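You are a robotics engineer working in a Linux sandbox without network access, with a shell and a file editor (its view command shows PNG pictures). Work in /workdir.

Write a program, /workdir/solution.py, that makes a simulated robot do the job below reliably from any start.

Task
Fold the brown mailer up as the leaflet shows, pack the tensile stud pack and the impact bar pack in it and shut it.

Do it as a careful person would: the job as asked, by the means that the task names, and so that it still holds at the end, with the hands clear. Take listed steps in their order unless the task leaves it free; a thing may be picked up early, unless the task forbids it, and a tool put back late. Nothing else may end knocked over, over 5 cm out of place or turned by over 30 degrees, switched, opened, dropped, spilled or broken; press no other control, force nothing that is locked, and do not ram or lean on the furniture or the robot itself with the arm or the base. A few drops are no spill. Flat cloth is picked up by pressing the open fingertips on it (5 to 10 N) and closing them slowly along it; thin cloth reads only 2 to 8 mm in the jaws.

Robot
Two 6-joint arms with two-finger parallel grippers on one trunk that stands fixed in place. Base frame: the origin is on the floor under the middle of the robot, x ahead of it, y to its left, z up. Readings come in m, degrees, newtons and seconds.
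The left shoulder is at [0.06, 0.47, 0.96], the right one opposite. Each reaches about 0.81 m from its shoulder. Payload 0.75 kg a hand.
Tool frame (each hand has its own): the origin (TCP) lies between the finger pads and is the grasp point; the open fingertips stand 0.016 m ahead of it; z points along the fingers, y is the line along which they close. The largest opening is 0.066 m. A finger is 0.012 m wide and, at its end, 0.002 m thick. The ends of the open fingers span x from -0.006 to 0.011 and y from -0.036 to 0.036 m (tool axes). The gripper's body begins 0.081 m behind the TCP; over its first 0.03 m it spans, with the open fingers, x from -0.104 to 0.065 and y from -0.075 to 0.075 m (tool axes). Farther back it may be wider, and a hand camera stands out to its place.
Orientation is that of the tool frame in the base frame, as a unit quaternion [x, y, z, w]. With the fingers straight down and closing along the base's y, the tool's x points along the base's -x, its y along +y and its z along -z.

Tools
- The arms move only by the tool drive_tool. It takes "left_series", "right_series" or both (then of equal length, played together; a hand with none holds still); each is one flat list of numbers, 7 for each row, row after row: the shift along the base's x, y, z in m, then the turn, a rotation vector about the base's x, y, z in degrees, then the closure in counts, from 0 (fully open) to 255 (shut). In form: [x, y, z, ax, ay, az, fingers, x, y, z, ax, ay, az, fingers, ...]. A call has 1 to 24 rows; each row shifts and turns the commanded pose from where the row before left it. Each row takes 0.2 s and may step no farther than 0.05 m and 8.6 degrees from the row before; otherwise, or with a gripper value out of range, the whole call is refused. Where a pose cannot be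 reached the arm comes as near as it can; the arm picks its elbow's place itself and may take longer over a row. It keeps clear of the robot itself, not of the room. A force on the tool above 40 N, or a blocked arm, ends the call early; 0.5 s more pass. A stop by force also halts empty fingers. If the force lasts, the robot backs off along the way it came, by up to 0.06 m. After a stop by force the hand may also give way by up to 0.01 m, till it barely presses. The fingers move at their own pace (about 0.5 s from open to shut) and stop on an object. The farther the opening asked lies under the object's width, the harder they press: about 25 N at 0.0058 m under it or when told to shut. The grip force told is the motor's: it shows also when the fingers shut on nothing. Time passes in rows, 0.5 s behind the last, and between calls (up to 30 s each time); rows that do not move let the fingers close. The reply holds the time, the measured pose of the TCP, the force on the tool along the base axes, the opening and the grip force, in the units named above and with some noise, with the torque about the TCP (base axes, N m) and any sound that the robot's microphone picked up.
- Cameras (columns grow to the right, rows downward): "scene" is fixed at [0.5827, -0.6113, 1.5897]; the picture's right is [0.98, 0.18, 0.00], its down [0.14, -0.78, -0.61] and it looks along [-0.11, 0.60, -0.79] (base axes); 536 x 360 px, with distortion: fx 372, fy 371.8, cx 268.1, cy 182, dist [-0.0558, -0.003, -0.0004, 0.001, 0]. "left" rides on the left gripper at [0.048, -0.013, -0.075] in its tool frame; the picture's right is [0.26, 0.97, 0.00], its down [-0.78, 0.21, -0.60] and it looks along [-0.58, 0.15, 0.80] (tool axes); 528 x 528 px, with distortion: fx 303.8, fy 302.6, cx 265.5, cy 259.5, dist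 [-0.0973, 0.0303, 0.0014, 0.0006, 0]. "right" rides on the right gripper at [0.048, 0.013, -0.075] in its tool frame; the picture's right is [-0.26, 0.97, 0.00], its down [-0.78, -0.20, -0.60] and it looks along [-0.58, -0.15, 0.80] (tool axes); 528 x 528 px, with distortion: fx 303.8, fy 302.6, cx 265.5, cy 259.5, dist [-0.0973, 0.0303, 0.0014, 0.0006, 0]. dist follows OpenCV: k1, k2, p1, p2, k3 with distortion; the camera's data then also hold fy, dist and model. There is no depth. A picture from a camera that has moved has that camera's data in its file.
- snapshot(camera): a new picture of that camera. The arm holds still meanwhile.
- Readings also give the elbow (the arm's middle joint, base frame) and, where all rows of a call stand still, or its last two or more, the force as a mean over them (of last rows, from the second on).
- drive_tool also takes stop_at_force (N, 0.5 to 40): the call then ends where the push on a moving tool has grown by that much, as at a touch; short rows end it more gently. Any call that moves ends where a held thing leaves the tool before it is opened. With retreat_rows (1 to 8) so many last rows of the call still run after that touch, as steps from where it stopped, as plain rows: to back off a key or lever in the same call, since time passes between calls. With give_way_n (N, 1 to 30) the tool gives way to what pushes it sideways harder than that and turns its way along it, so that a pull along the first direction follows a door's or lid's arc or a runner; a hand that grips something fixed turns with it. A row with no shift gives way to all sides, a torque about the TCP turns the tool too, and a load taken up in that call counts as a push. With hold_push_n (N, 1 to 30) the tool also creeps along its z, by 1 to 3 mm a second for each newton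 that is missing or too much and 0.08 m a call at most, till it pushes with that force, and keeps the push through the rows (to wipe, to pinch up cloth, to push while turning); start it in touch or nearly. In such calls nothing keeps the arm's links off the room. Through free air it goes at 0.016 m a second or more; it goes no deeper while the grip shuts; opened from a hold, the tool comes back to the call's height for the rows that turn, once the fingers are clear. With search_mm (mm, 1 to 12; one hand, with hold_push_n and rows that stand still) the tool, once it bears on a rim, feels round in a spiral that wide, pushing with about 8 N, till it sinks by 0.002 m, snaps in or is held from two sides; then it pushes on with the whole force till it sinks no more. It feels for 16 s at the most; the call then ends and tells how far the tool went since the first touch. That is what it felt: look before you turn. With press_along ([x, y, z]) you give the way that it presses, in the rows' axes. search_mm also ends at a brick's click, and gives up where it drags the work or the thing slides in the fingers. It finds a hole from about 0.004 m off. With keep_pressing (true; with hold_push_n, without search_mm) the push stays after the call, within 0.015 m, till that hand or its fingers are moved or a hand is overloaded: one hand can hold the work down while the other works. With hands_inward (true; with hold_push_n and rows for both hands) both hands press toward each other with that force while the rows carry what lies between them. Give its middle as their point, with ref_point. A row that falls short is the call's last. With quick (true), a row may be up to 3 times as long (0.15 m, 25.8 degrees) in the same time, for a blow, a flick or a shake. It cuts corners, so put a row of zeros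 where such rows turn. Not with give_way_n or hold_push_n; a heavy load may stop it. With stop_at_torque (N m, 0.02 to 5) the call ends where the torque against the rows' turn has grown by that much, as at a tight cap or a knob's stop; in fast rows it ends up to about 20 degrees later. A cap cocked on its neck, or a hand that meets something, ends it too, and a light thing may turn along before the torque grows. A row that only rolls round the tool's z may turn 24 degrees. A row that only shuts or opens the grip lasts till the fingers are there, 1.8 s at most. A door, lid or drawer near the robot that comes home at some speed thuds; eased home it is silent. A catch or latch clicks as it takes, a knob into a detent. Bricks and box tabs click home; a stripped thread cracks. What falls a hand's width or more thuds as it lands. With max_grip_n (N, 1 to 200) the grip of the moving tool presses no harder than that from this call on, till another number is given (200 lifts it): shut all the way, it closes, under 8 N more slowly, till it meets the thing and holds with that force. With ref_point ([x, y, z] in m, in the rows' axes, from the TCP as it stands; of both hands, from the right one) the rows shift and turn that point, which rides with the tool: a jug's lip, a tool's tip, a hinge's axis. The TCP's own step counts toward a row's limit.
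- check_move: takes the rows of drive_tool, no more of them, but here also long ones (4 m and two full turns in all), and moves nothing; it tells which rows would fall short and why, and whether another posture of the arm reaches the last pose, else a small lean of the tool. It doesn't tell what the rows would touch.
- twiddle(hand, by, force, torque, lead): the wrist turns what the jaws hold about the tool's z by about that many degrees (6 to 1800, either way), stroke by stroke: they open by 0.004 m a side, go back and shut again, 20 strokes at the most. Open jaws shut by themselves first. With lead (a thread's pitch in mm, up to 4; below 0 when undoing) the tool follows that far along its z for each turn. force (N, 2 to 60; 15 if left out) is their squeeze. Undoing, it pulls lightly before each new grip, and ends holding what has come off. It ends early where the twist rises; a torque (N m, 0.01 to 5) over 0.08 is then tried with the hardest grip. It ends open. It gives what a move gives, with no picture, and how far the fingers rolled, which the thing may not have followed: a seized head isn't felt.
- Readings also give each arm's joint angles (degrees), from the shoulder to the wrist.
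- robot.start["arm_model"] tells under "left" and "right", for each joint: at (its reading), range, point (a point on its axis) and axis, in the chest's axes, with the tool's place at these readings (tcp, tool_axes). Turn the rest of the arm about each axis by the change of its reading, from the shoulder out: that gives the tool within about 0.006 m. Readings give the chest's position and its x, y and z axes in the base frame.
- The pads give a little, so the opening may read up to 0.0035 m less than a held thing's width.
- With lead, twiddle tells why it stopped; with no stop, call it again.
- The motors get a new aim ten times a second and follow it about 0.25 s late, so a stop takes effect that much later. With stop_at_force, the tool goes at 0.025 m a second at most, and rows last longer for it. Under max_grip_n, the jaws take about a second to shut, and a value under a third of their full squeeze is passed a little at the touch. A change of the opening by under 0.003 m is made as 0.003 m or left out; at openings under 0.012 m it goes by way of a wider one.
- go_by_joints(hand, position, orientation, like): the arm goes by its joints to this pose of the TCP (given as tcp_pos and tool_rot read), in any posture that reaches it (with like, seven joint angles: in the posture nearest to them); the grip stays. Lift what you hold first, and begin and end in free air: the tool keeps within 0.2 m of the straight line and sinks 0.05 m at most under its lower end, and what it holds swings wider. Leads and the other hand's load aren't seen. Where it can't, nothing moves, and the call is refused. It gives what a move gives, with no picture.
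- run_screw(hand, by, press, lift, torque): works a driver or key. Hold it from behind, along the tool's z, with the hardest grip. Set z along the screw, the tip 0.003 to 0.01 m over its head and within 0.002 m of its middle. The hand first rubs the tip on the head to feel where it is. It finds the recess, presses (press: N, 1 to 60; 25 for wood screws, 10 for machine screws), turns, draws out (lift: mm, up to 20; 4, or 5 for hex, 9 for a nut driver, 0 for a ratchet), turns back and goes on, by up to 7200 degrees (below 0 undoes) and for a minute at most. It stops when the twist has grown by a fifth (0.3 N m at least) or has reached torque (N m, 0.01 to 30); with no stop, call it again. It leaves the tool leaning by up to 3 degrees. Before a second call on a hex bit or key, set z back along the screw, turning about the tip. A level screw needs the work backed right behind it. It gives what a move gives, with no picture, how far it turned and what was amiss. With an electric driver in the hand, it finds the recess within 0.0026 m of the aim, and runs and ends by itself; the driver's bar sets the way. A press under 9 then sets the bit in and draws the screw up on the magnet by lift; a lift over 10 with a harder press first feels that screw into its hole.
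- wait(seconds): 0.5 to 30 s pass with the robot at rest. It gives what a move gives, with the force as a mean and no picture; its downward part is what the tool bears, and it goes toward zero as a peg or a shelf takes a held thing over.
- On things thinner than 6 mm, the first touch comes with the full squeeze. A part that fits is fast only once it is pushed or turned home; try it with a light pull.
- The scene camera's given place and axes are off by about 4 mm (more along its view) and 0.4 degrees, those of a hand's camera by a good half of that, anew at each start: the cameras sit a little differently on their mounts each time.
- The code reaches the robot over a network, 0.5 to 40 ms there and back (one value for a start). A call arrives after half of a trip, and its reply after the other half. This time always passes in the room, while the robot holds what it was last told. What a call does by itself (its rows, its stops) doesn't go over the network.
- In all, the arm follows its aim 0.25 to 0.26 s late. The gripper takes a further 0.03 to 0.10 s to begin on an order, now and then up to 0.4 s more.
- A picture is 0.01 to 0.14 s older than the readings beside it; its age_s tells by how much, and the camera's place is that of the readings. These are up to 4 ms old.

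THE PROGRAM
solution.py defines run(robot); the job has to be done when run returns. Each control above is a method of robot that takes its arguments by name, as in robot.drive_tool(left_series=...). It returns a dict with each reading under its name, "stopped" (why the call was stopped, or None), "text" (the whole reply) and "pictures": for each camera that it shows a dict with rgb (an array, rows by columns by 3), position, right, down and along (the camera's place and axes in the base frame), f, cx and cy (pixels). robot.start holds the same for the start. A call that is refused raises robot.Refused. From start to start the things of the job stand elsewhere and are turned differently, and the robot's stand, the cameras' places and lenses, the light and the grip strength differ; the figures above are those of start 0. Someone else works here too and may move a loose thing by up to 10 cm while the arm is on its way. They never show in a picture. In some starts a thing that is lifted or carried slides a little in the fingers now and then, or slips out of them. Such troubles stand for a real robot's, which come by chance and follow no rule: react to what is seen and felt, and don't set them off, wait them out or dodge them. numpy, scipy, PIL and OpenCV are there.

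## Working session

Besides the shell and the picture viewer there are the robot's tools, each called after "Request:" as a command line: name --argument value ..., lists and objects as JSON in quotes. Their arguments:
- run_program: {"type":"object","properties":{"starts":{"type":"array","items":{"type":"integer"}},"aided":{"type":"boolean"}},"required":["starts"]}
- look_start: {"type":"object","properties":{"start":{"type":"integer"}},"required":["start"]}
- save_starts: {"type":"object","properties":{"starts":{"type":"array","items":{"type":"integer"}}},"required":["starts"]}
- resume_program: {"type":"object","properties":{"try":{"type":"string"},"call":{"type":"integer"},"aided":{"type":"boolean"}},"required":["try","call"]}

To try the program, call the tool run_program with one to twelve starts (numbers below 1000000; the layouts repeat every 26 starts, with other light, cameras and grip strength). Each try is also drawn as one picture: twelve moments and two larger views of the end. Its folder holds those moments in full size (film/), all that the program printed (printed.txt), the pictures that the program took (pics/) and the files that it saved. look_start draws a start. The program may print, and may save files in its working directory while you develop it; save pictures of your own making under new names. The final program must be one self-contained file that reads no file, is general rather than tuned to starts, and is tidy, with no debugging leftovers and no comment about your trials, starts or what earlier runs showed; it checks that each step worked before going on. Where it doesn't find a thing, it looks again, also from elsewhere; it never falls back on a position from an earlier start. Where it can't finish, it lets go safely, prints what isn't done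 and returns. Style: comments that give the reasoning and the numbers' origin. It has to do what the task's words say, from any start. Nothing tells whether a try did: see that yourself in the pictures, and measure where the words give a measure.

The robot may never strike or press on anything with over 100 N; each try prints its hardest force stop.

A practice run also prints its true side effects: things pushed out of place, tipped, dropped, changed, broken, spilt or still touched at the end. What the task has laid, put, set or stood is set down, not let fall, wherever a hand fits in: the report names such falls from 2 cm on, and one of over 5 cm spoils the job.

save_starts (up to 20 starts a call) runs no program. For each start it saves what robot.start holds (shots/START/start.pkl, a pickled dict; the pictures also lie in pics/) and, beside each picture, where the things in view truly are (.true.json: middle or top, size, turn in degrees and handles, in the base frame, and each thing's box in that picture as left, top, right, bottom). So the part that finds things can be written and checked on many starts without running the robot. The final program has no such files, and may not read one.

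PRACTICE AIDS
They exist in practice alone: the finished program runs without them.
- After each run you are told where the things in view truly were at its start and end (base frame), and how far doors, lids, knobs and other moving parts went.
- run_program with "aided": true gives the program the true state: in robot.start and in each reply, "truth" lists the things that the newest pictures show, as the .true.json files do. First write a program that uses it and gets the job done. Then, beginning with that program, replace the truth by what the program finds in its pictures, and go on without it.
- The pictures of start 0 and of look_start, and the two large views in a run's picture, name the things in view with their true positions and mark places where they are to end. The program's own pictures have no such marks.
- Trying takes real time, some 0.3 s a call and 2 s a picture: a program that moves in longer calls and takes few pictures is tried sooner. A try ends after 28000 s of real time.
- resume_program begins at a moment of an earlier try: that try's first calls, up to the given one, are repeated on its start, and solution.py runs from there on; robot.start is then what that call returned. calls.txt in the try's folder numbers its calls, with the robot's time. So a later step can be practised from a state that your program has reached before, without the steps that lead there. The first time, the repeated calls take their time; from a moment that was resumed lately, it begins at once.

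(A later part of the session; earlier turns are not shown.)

```bash
cd /workdir; ls; ls dev; wc -l dev/*.py
```

```text
b.sh
crop.sh
dev
last.sh
mont.py
pics
runs
shots
solution.py
start0
view
bot.py
cal1.py
cal2.py
col.py
dry.py
e1.py
e10.py
e11.py
e12.py
e13.py
e14.py
e15.py
e16.py
e17.py
e18.py
e19.py
e2.py
e20.py
e21.py
e22.py
e23.py
e24.py
e25.py
e26.py
e3.py
e30.py
e31.py
e32.py
e33.py
e34.py
e35.py
e4.py
e5.py
e6.py
e7.py
e8.py
e9.py
geo.py
handview.py
id1.py
id2.py
id3.py
id4.py
id5.py
lib0.py
maps.py
maps2.py
off.py
ops.py
outline.py
plan.py
plan2.py
prim.py
util.py
   167 dev/bot.py
    22 dev/cal1.py
    38 dev/cal2.py
    21 dev/col.py
    56 dev/dry.py
    20 dev/e1.py
    16 dev/e10.py
    23 dev/e11.py
    25 dev/e12.py
    25 dev/e13.py
    34 dev/e14.py
    26 dev/e15.py
    12 dev/e16.py
    15 dev/e17.py
    11 dev/e18.py
     5 dev/e19.py
    14 dev/e2.py
     3 dev/e20.py
    15 dev/e21.py
    14 dev/e22.py
     3 dev/e23.py
    13 dev/e24.py
     5 dev/e25.py
     7 dev/e26.py
    14 dev/e3.py
     5 dev/e30.py
     8 dev/e31.py
    15 dev/e32.py
    10 dev/e33.py
     5 dev/e34.py
    14 dev/e35.py
    14 dev/e4.py
    11 dev/e5.py
    12 dev/e6.py
    17 dev/e7.py
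    22 dev/e8.py
    30 dev/e9.py
   128 dev/geo.py
    13 dev/handview.py
    21 dev/id1.py
     9 dev/id2.py
    18 dev/id3.py
    23 dev/id4.py
    28 dev/id5.py
    42 dev/lib0.py
    14 dev/maps.py
    15 dev/maps2.py
    17 dev/off.py
   200 dev/ops.py
    63 dev/outline.py
    69 dev/plan.py
   131 dev/plan2.py
   135 dev/prim.py
    10 dev/util.py
  1703 total
```

```bash
cd /workdir; cat dev/geo.py dev/bot.py
```

```text
import numpy as np, cv2, pickle, json
from scipy.spatial.transform import Rotation as Rot
from scipy.optimize import least_squares
np.set_printoptions(precision=2, suppress=True, linewidth=200)
EX,EY,EZ=np.eye(3)
def unit(v):
    v=np.asarray(v,float); return v/np.linalg.norm(v)
def rv(R): return np.degrees(Rot.from_matrix(R).as_rotvec())
def rot(v): return Rot.from_rotvec(np.radians(v)).as_matrix()
def pose(R=np.eye(3),p=(0,0,0)):
    T=np.eye(4); T[:3,:3]=R; T[:3,3]=p; return T
def inv(T): return pose(T[:3,:3].T,-T[:3,:3].T@T[:3,3])
def ap(T,P): return np.asarray(P,float)@T[:3,:3].T+T[:3,3]
def about(p,v):
    R=rot(v); p=np.asarray(p,float); return pose(R,p-R@p)
def frame(z,y):
    z=unit(z); y=np.asarray(y,float); y=unit(y-z*(y@z)); return np.column_stack([np.cross(y,z),y,z])
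DOWN=frame([0,0,-1],[0,1,0])

THICK=2.8
def mirror(half): return half+[(-x,y) for x,y in half[::-1]]
def build_panels():
    P={}
    def add(n,parent,hp,d,poly): P[n]=dict(parent=parent,at=np.array([*hp,0.]),axis=np.cross([*d,0.],EZ),out=np.array([*d,0.]),poly=np.array(poly,float))
    add('base',None,(0,0),(1,0),mirror([(98.3,-61.5),(98.3,61.5)]))
    add('front','base',(0,-61.5),(0,-1),mirror([(95.3,-61.5),(95.3,-120.4),(10.5,-120.4),(9.1,-115.2),(5.3,-111.3)])+[(0,-110)][:0])
    add('back','base',(0,61.5),(0,1),mirror([(95.3,61.5),(95.3,120.6)]))
    add('lid','back',(0,120.6),(0,1),mirror([(87.3,120.6),(87.3,240.1)]))
    add('tuck','lid',(0,240.1),(0,1),mirror([(82.5,240.1),(82.5,270.6),(80.8,279),(76.1,286.2),(68.9,290.9),(60.5,292.6)]))
    for s,k in((-1,'L'),(1,'R')):
        f=lambda poly,t=1:[(s*x,t*y) for x,y in poly]
        ear=[(94.9,64.3),(149,64.3),(152.5,68),(152.5,102.5),(128,116.5),(94.9,118.7)]
        add('fear'+k,'front',(s*94.9,-90),(s,0),f(ear,-1))
        add('bear'+k,'back',(s*94.9,90),(s,0),f(ear))
        add('outer'+k,'base',(s*98.3,0),(s,0),f([(98.3,-63),(157.4,-63),(157.4,63),(98.3,63)]))
        add('top'+k,'outer'+k,(s*157.4,0),(s,0),f([(157.4,-59.7),(164.1,-59.7),(164.1,59.7),(157.4,59.7)]))
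        add('inner'+k,'top'+k,(s*164.1,0),(s,0),f([(164.1,-59.7),(221.7,-56.5),(221.7,56.5),(164.1,59.7)]))
        add('wing'+k,'lid',(s*87,180),(s,0),f([(87,123),(100,125),(110,131.5),(120,142.5),(130,157.5),(137.2,173),(137.2,215.8),(87,233.7)]))
    return P
PANELS=build_panels(); NAMES=list(PANELS); HINGES=NAMES[1:]
SLOTS=[np.array([(s*89.6,t*19.6),(s*93.7,t*19.6),(s*93.7,t*44.8),(s*89.6,t*44.8)]) for s in(-1,1) for t in(-1,1)]
def panel_poses(B,ang):
    T={'base':B}
    for n in HINGES:
        p=PANELS[n]; T[n]=T[p['parent']]@about(p['at'],p['axis']*ang.get(n,0.))
    return T
class Cam:
    def __init__(s,pic):
        s.rgb=pic['rgb']; R=np.column_stack([pic['right'],pic['down'],pic['along']]); U,_,V=np.linalg.svd(R)
        s.T0=pose(U@V,np.array(pic['position'])*1000); s.T=s.T0.copy()
        s.K=np.array([[pic['f'],0,pic['cx']],[0,pic.get('fy',pic['f']),pic['cy']],[0,0,1.]]); s.dist=np.array(pic.get('dist',np.zeros(5)),float)
    def px(s,P):
        Q=ap(inv(s.T),P); z=np.maximum(Q[...,2],1e-3); x=Q[...,0]/z; y=Q[...,1]/z; r=x*x+y*y; k1,k2,p1,p2,k3=s.dist
        r=np.minimum(r,2.5); g=1+k1*r+k2*r*r+k3*r**3
        return np.stack([s.K[0,0]*(x*g+2*p1*x*y+p2*(r+2*x*x))+s.K[0,2],s.K[1,1]*(y*g+p1*(r+2*y*y)+2*p2*x*y)+s.K[1,2]],-1)
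    def rays(s,uv):
        q=cv2.undistortPoints(np.asarray(uv,float).reshape(-1,1,2),s.K,s.dist).reshape(-1,2)
        return np.c_[q,np.ones(len(q))]@s.T[:3,:3].T
def flat_samples(step=5.):
    out=[]
    def free(m,n,me):
        q=m+n*1.2
        return not any(cv2.pointPolygonTest(p['poly'].astype(np.float32),tuple(q),True)>-3 for k,p in PANELS.items() if k!=me)
    for name,p in PANELS.items():
        poly=p['poly']; sg=np.sign(cv2.contourArea(poly.astype(np.float32),True))
        for a,b in zip(poly,np.roll(poly,-1,0)):
            L=np.linalg.norm(b-a); t=(b-a)/L; n=sg*np.array([t[1],-t[0]]); k=max(1,int(L/step))
            for u in (np.arange(k)+.5)/k:
                m=a+u*(b-a)
                if free(m,n,name) and not(name[:5]=='inner' and abs(n[0])>.9 and 18<abs(m[1])<47): out.append((*m,*n))
    for poly in SLOTS:
        sg=-np.sign(cv2.contourArea(poly.astype(np.float32),True))
        for a,b in zip(poly,np.roll(poly,-1,0)):
            L=np.linalg.norm(b-a); t=(b-a)/L; n=sg*np.array([t[1],-t[0]]); k=max(1,int(L/step))
            for u in (np.arange(k)+.5)/k: out.append((*(a+u*(b-a)),*n))
    return np.array(out)
FLAT=flat_samples()
def samp(im,uv): return cv2.remap(im,uv[...,0].astype(np.float32),uv[...,1].astype(np.float32),cv2.INTER_LINEAR,borderMode=cv2.BORDER_REPLICATE)
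def fit_flat(c,B,ranges=(40,30,20,12,8,5,3,3),dbg=None):
    im=cv2.GaussianBlur(c.rgb.astype(np.float32),(0,0),0.7); S=im.sum(2)
    red=(im[...,0]-0.5*im[...,1]-0.5*im[...,2]); card=red/(S/3+8)
    h,w=S.shape
    for rg in ranges:
        N=np.c_[FLAT[:,2:],0*FLAT[:,0]]@B[:3,:3].T; P=ap(B,np.c_[FLAT[:,:2],0*FLAT[:,0]])
        side=np.einsum('ij,ij->i',c.T[:3,3]-P,N)>0
        P=P+np.where(side,-1,1)[:,None]*THICK/2*B[:3,2]
        u=c.px(P); t=c.px(P+np.cross(N,B[:3,2]))-u; t/=np.linalg.norm(t,axis=1)[:,None]; n=np.c_[t[:,1],-t[:,0]]
        n*=np.sign(np.einsum('ij,ij->i',c.px(P+N)-u,n))[:,None]
        o=np.arange(-rg-3,rg+3.01,.5); U=u[:,None]+o[None,:,None]*n[:,None]
        pc=samp(card,U); pr=samp(red if rg<6 else card,U); ps=samp(S,U)
        g=pr[:,:-2]-pr[:,2:]; ok=(pc[:,:-12]>0.17)&(pc[:,12:]<0.1)&(ps[:,12:]>0.28*ps[:,:-12])
        g=g[:,5:-5]*ok; k=g.argmax(1); i=np.arange(len(k)); kk=np.clip(k,1,g.shape[1]-2)
        gw=np.stack([g[i,kk-1],g[i,kk],g[i,kk+1]],1); d=o[6:-6][kk]+.5*np.clip((gw[:,0]-gw[:,2])/(2*(gw[:,0]-2*gw[:,1]+gw[:,2])-1e-9),-1,1)
        good=(g[i,k]>0)&(u>4).all(1)&(u[:,0]<w-5)&(u[:,1]<h-5)
        Pg,ng,tg=P[good],n[good],u[good]+d[good,None]*n[good]; T=c.T.copy()
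        def res(x):
            c.T=pose(rot(x[3:])@T[:3,:3],T[:3,3]+x[:3])
            return np.r_[np.einsum('ij,ij->i',c.px(Pg)-tg,ng),(c.T[:3,3]-c.T0[:3,3])/10*rg/5,rv(c.T[:3,:3]@c.T0[:3,:3].T)/4*rg/5]
        r=least_squares(res,np.zeros(6),loss='cauchy',f_scale=max(.5,rg/6)); e=res(r.x)[:-6]
    if dbg is not None:
        v=c.rgb[:,:,::-1].copy()
        for q in np.clip(c.px(P),-9,999): cv2.circle(v,(int(round(q[0])),int(round(q[1]))),0,(255,0,0),-1)
        for q,ee in zip(tg,e): cv2.circle(v,(int(round(q[0])),int(round(q[1]))),1,(0,255,0) if abs(ee)<1 else (0,0,255),-1)
        dbg.append(v)
    return (abs(e)<1).sum(),np.median(abs(e)),(P[good],ng,tg,e,good)
class Chain:
    def __init__(s,m,chest=(0,0,960.)):
        j=[0,1,3,4,5,6]; s.at=np.array(m['at'])[j]; s.lim=np.array(m['range'])[j]
        s.pt=np.array(m['point'])[j]*1000+chest; s.ax=np.array([unit(m['axis'][k]) for k in j])
        U,_,V=np.linalg.svd(np.array(m['tool_axes']).T); s.T0=pose(U@V,np.array(m['tcp'])*1000+chest)
    def fk(s,q,full=False):
        T=np.eye(4); pts=[]; axs=[]
        for p,a,d in zip(s.pt,s.ax,q-s.at):
            pts.append(ap(T,p)); axs.append(T[:3,:3]@a); T=T@about(p,a*d)
        return (T@s.T0,np.array(pts),np.array(axs)) if full else T@s.T0
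    def jac(s,q):
        T,p,a=s.fk(q,True); return T,np.vstack([np.cross(a,T[:3,3]-p).T*np.pi/180,a.T])
    def ik(s,T,q):
        q=np.array(q,float)
        for _ in range(60):
            A,J=s.jac(q); e=np.r_[(T-A)[:3,3],rv(T[:3,:3]@A[:3,:3].T)]
            if abs(e).max()<1e-3: break
            d=np.linalg.solve(J.T@J+1e-4*np.eye(6),J.T@e); q+=d/max(1,abs(d).max()/15)
        return q,abs(e).max()
    def grav(s,q):
        T,p,a=s.fk(q,True); u=unit(p[2]-p[1])
        L=[(p[1]+226*u-24*np.cross(a[1],u),.8,1),(p[2]+(p[4]-p[2])*.49,1.11,2),(ap(T,[0,0,-106]),1.12,5)]
        return sum(np.einsum('ij,ij->i',np.cross(c-p,-EZ*9.81e-3*m),a)*(np.arange(6)<=last) for c,m,last in L)
HANDS=('left','right'); JI=[0,1,3,4,5,6]
SHORT={'front wall':'front','back wall':'back','lid':'lid','tuck flap':'tuck'}
for s_,k_ in(('left','L'),('right','R')):
    SHORT.update({s_+' front ear':'fear'+k_,s_+' back ear':'bear'+k_,s_+' outer wall':'outer'+k_,s_+' wall top':'top'+k_,s_+' inner wall':'inner'+k_,s_+' lid wing':'wing'+k_})
TIP=np.array([4.5,0,16.]); DELTA=np.array([.2,.85,.55,.25,.15,.4])
KP=np.array([1.45,4.6,4.3,.5,1.25,.2])
SH={'left':np.array([60,470,960.]),'right':np.array([60,-470,960.])}
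LOGF=open('log.txt','w')
def log(*a): print(*a,file=LOGF,flush=True)
def interp(A,B,u): return pose(rot(rv(B[:3,:3]@A[:3,:3].T)*u)@A[:3,:3],A[:3,3]+u*(B-A)[:3,3])
def at(p,z,y,tip=TIP):
    R=frame(z,y); return pose(R,np.asarray(p,float)-R@tip)
def dirn(az,el):
    a,e=np.radians([az,el]); return np.array([np.cos(a)*np.cos(e),np.sin(a)*np.cos(e),-np.sin(e)])
def cnt(w): return float(np.clip(255*(1-w/66),0,255))
def hor(az): return dirn(az,0)
SAG=np.array([0,.118,.132,.36,.36,0]); F0=np.array([.305,.219,.391,.111,.096,.324]); F1=np.array([0,.4,.11,.3,.26,0])
class Stop(Exception): pass
class Arm:
    pt=TIP
    def __init__(s,h,st):
        s.h=h; s.ch=Chain(st['arm_model'][h]); s.off=np.zeros(6); s.s=np.zeros(6); s.read(st)
        s.cmd=s.Tr.copy(); s.qd=s.q.copy(); s.qc=s.q.copy(); s.g=0; s.HE=inv(s.Tr)@Cam(st['pictures'][h]).T0; s.he=np.eye(4)
        s.x=np.c_[np.zeros(6),np.ones(6)]; s.P=np.tile(np.diag([.2**2,.15**2]),(6,1,1)); s.f=np.zeros(3); s.qh=s.q.copy(); s.run=np.zeros(6); s.way=0.; s.fr=F0
    def read(s,r):
        h=s.h; s.Tr=pose(Rot.from_quat(r[h+'_tool_rot']).as_matrix(),np.array(r[h+'_tcp_pos'])*1000)
        q=np.array(r[h+'_joint angles'])[JI]; A,J=s.ch.jac(q); W=np.array([10,10,10,15,15,15.])
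        e=np.r_[(s.Tr-A)[:3,3],rv(s.Tr[:3,:3]@A[:3,:3].T)]*W; J=J*W[:,None]
        s.q=q+np.linalg.solve(J.T@J+900*np.eye(6),J.T@e); s.F=np.array(r[h+'_contact_force']); s.w=r[h+'_grip_width']*1000
    @property
    def T(s): return s.ch.fk(s.q+s.off)
    @property
    def width(s): return 66*(1-s.g/255)
    @property
    def goal(s): return s.ch.fk(s.qd+s.off)
    @property
    def force(s):
        T,p,a=s.ch.fk(s.q+s.off,True); J=np.cross(a,ap(T,s.pt)-p)/1000; W=1/(KP*np.array([.15,.5,.4,.3,.25,.3]))
        return s.f+np.linalg.lstsq(J*W[:,None],KP*(s.qd-s.q)*W,rcond=None)[0]
    def row(s,T):
        q,e=s.ch.ik(T,s.qd+s.off); q=q-s.off
        if e>.5 or (q<s.ch.lim[:,0]+1).any() or (q>s.ch.lim[:,1]-1).any(): raise RuntimeError(f'{s.h} unreachable {T[:3,3]} {q} {e}')
        return s.rowq(q)
    def rowq(s,q):
        d=q-s.qh; mv=abs(d)>[.03,.03,.04,.1,.1,.2]; sg=np.where(mv,np.sign(d),s.s)
        s.run=np.where(sg==s.s,s.run,0)+abs(d)*mv; s.s=sg; s.qh=np.where(mv,q,s.qh); s.way+=abs(q-s.qd)[:5].max(); s.qd=q; return s.send()
    def send(s):
        T,p,a=s.ch.fk(s.qd+s.off,True); push=np.einsum('ij,j->i',np.cross(a,ap(T,s.pt)-p),s.f)/1000/KP
        sag=-SAG*s.ch.grav(s.qd+s.off); s.fr=s.s*(F0+F1*abs(sag+push*SAG*KP))
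        s.qc=s.qd+sag+s.x[:,0]+s.fr*s.x[:,1]+push; C=s.ch.fk(s.qc); r=[*((C-s.cmd)[:3,3]/1000),*rv(C[:3,:3]@s.cmd[:3,:3].T),s.g]; s.cmd=C; return r
    def learn(s):
        A,G=s.T,s.goal; e=np.linalg.norm(ap(A,TIP)-ap(G,TIP)); er=np.linalg.norm(rv(A[:3,:3]@G[:3,:3].T))
        if e>4 or er>1.8: log('resync',s.h,round(e,1),round(er,1)); s.cmd=s.ch.fk(s.qc+s.q-s.qd); s.qh=s.q.copy(); s.run*=0; return
        s.P[:,0,0]+=min(s.way,60)*.0005+.0002; s.way=0.
        for j in np.where(s.run>.3)[0]:
            H=np.array([1,s.fr[j]]); K=s.P[j]@H/(H@s.P[j]@H+[.09,.1,.15,.2,.17,.22][j]**2); s.x[j]+=K*np.clip(s.qd[j]-s.q[j],-.8,.8); s.P[j]-=np.outer(K,H@s.P[j])
        s.qh=s.q.copy(); s.run*=0
class Bot:
    holder=None; things={}
    def __init__(s,robot,state=None):
        s.r=robot; s.truth={}; s.ang={}; s.shots=[]; s.hist=[]; s.errs=[]; s.n=0; s.states={}
        if state: s.A,s.n,s.truth,s.ang,s.B0,s.holder=(*state,None)[:6]
        else: s.A={h:Arm(h,robot.start) for h in HANDS}
        s.L,s.R=s.A['left'],s.A['right']; s.take(robot.start,0)
    def take(s,r,n=1):
        s.n+=n
        if 'left_tcp_pos' in r:
            for a in s.A.values(): a.read(r)
        s.fresh=[]
        for t in r.get('truth',[]):
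            s.truth[t['name']]=t; k=SHORT.get(t['name'][13:])
            if k: s.ang[k]=t['now']; s.fresh.append(k)
        odd=[l for l in r['text'].split('\n') if not any(k in l for k in('stops so far','time:','_tcp_pos','_tool_rot','_contact_force','_mean force','_ft_torque','_grip_','_joint angles','_elbow','joints allow','chest ','taken'))]
        if odd and n: log('  ODD',s.n,odd)
        return r
    def mark(s,name):
        s.states[name]=pickle.dumps(([dict(vars(a),ch=vars(a.ch)) for a in s.A.values()],s.n,s.truth,s.ang,s.B0,s.holder)); pickle.dump(s.states,open('states.pkl','wb')); log('MARK',name,'call',s.n)
    @staticmethod
    def restore(robot,run,name):
        D,*rest=pickle.loads(pickle.load(open(f'/workdir/runs/{run}/states.pkl','rb'))[name]); A={}
        for d in D:
            a=Arm.__new__(Arm); vars(a).update(d); a.ch=Chain.__new__(Chain); vars(a.ch).update(d['ch']); A[a.h]=a
        return Bot(robot,(A,*rest))
    def B(s):
        m=s.truth['brown mailer']; c=np.array(m['centre'])*1000+[0,0,.4]; return pose(rot([0,0,m['yaw']]),c)
    def snap(s,c):
        r=s.take(s.r.snapshot(camera=c)); cam=Cam(r['pictures'][c])
        if c in s.A: a=s.A[c]; cam.q=a.q.copy(); cam.T=a.T@a.he@a.HE
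        return cam
    def drive(s,rows,**kw):
        A=np.array(list(rows.values()),float); k=np.maximum(np.linalg.norm(A[...,:3],axis=2)/.049,np.linalg.norm(A[...,3:6],axis=2)/8.5).max(0).astype(int)+1
        A[...,:6]/=k[:,None]; rows=dict(zip(rows,np.repeat(A,k,1))); n=k.sum()
        for i in range(0,n,24):
            r=s.take(s.r.drive_tool(**{h+'_series':[float(x) for row in rr[i:i+24] for x in row] for h,rr in rows.items()},**kw))
            if 'out of reach' in r['text']: raise Stop()
            if r['stopped']:
                log('STOP',s.n,r['stopped']); print('STOP',r['stopped'][:90])
                for a in s.A.values(): a.cmd=a.Tr.copy(); a.qd=a.q.copy(); a.qh=a.q.copy(); a.f=np.zeros(3); a.run*=0
                raise Stop()
        for h in rows: a=s.A[h]; s.hist.append((s.n,h,a.qc.copy(),a.qd.copy(),a.q.copy(),a.s.copy()))
        return r
    def go(s,left=None,right=None,v=150.,w=30.,hold=0,g={},free=True,**kw):
        P={h:[t if isinstance(t,tuple) else (t,None,None) for t in (T if isinstance(T,list) else [T])] for h,T in(('left',left),('right',right)) if T is not None}
        m=max(len(p) for p in P.values()); P={h:p+[p[-1]]*(m-len(p)) for h,p in P.items()}; rows={h:[] for h in P}
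        for h in P: s.A[h].g=g.get(h,s.A[h].g)
        for k in range(m):
            S={h:s.A[h].goal for h in P}
            n=max(1,*[int(np.ceil(max(np.linalg.norm(ap(P[h][k][0],TIP)-ap(S[h],TIP))/v,np.linalg.norm(rv(P[h][k][0][:3,:3]@S[h][:3,:3].T))/w)*5-1e-6)) for h in P])
            for h in P:
                a=s.A[h]; T,f,wd=P[h][k]; f0,g0=a.f,a.g; E=pose(p=a.pt)
                for u in (np.arange(n)+1)/n:
                    if f is not None: a.f=f0+u*(s.B0[:3,:3]@np.array(f,float)-f0)
                    if wd is not None: a.g=g0+u*(cnt(wd)-g0)
                    rows[h].append(a.row(interp(S[h]@E,T@E,u)@inv(E)))
                    if s.holder and s.holder[0] not in P:
                        o=s.A[s.holder[0]]; o.f=-EZ*s.holder[1]-.7*a.f*[1,1,0]; rows.setdefault(o.h,[]).append(o.send())
        for h in rows: rows[h]+=[[0]*6+[s.A[h].g]]*hold
        r=s.drive(rows,**kw)
        if free:
            for h in P: a=s.A[h]; s.errs.append(ap(a.T,TIP)-ap(a.goal,TIP)); a.learn()
        return r
    def settle(s,*hands,tol=1.2,n=3):
        for _ in range(n):
            H=[h for h in hands if np.linalg.norm(ap(s.A[h].T,TIP)-ap(s.A[h].goal,TIP))>tol]
            if not H: break
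            s.drive({h:[s.A[h].rowq(s.A[h].qd)] for h in H})
            for h in H: a=s.A[h]; a.run+=.3*(a.run>0); a.learn()
    def sync(s,h):
        a=s.A[h]; T=pose(p=[0,0,10])@a.Tr; s.take(s.r.go_by_joints(hand=h,position=[float(x) for x in T[:3,3]/1000],orientation=[float(x) for x in Rot.from_matrix(T[:3,:3]).as_quat()]))
        a.cmd=T; a.qd=a.q.copy(); a.qh=a.q.copy()
    def press(s,h,f,n=3):
        a=s.A[h]; f0=a.f; rows=[]
        for k in range(n): a.f=f0+(s.B0[:3,:3]@np.array(f,float)-f0)*(k+1)/n; rows.append(a.send())
        return s.drive({h:rows})
    def grip(s,h,g,n=3,**kw):
        s.A[h].g=g; return s.drive({h:[[0]*6+[g]]*n},**kw)
    def tip(s,h,tip=None): return ap(inv(s.B0)@s.A[h].T,s.A[h].pt if tip is None else tip)
    def say(s,tag,*names,hands=HANDS):
        m=s.truth['brown mailer']; d=ap(inv(s.B0),np.array(m['centre'])*1000)
        log(s.n,tag,*[f'{h[0]} tip {s.tip(h).round(1)} err {(s.tip(h)-ap(inv(s.B0)@s.A[h].goal,s.A[h].pt)).round(1)} P {(s.B0[:3,:3].T@s.A[h].force).round(1)}' for h in hands],'box',d.round(0),m['yaw'],m['tilt'],*[f"{n}={s.ang.get(n)}{'' if n in s.fresh else '?'}" for n in names])
    def calibrate(s,h,views):
        a=s.A[h]; B=s.B0; D=[]
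        for T in views:
            s.go(**{h:T},hold=3); c=s.snap(h); n,e,(P,ng,tg,ee,_)=fit_flat(c,B); k=abs(ee)<1.2
            log('cal',h,n,round(e,2),a.q.round(0))
            if n>60 and e<.45: D.append((c,P[k],ng[k],tg[k]))
            def res(x):
                o=[]
                for c,P,n,t in D:
                    c.T=a.ch.fk(c.q+x[:6])@pose(rot(x[9:12]),x[6:9])@a.HE; o.append(np.einsum('ij,ij->i',c.px(P)-t,n))
                return np.r_[np.concatenate(o)/3,x[:6]/[1,1,1,3,3,3],x[6:9]/1.5,x[9:12]/.2]
            if D:
                r=least_squares(res,np.zeros(12)); a.off=r.x[:6]; a.he=pose(rot(r.x[9:]),r.x[6:9]); log('  ',r.x,'rms',(3*r.fun[:-12].std()).round(2))
def calib_views(b,h):
    B=b.B0; out=[]
    for pb,tilt,lean,roll in ([((20,10,200),0,0,0),((40,0,130),-10,20,40),((20,-30,130),15,-20,-30),((-20,40,110),25,5,-70)] if h=='left' else [((0,-30,200),10,0,0),((0,-70,130),30,20,50),((30,-60,130),30,-20,-50),((0,-30,130),35,5,80)]):
        p=ap(B,pb); d=unit((p-SH[h])*[1,1,0]); side=np.cross(EZ,d)
        for t in range(tilt,70,5):
            T=pose(rot(-side*t+d*lean)@frame(-EZ,side)@rot([0,0,roll]),p); q,e=b.A[h].ch.ik(T,[50,30,70,0,60,0])
            if e<.1 and q[2]>40: break
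        out.append(T)
    return out
PARK={'left':pose(DOWN,[330,300,1020]),'right':pose(DOWN,[330,-300,1020])}
def begin(robot):
    b=Bot(robot); b.B0=b.B(); b.sync('left'); b.sync('right'); b.go(**PARK)
    for h in HANDS: b.calibrate(h,calib_views(b,h)); b.go(**{h:PARK[h]})
    b.snap('scene'); b.mark('cal'); return b
```

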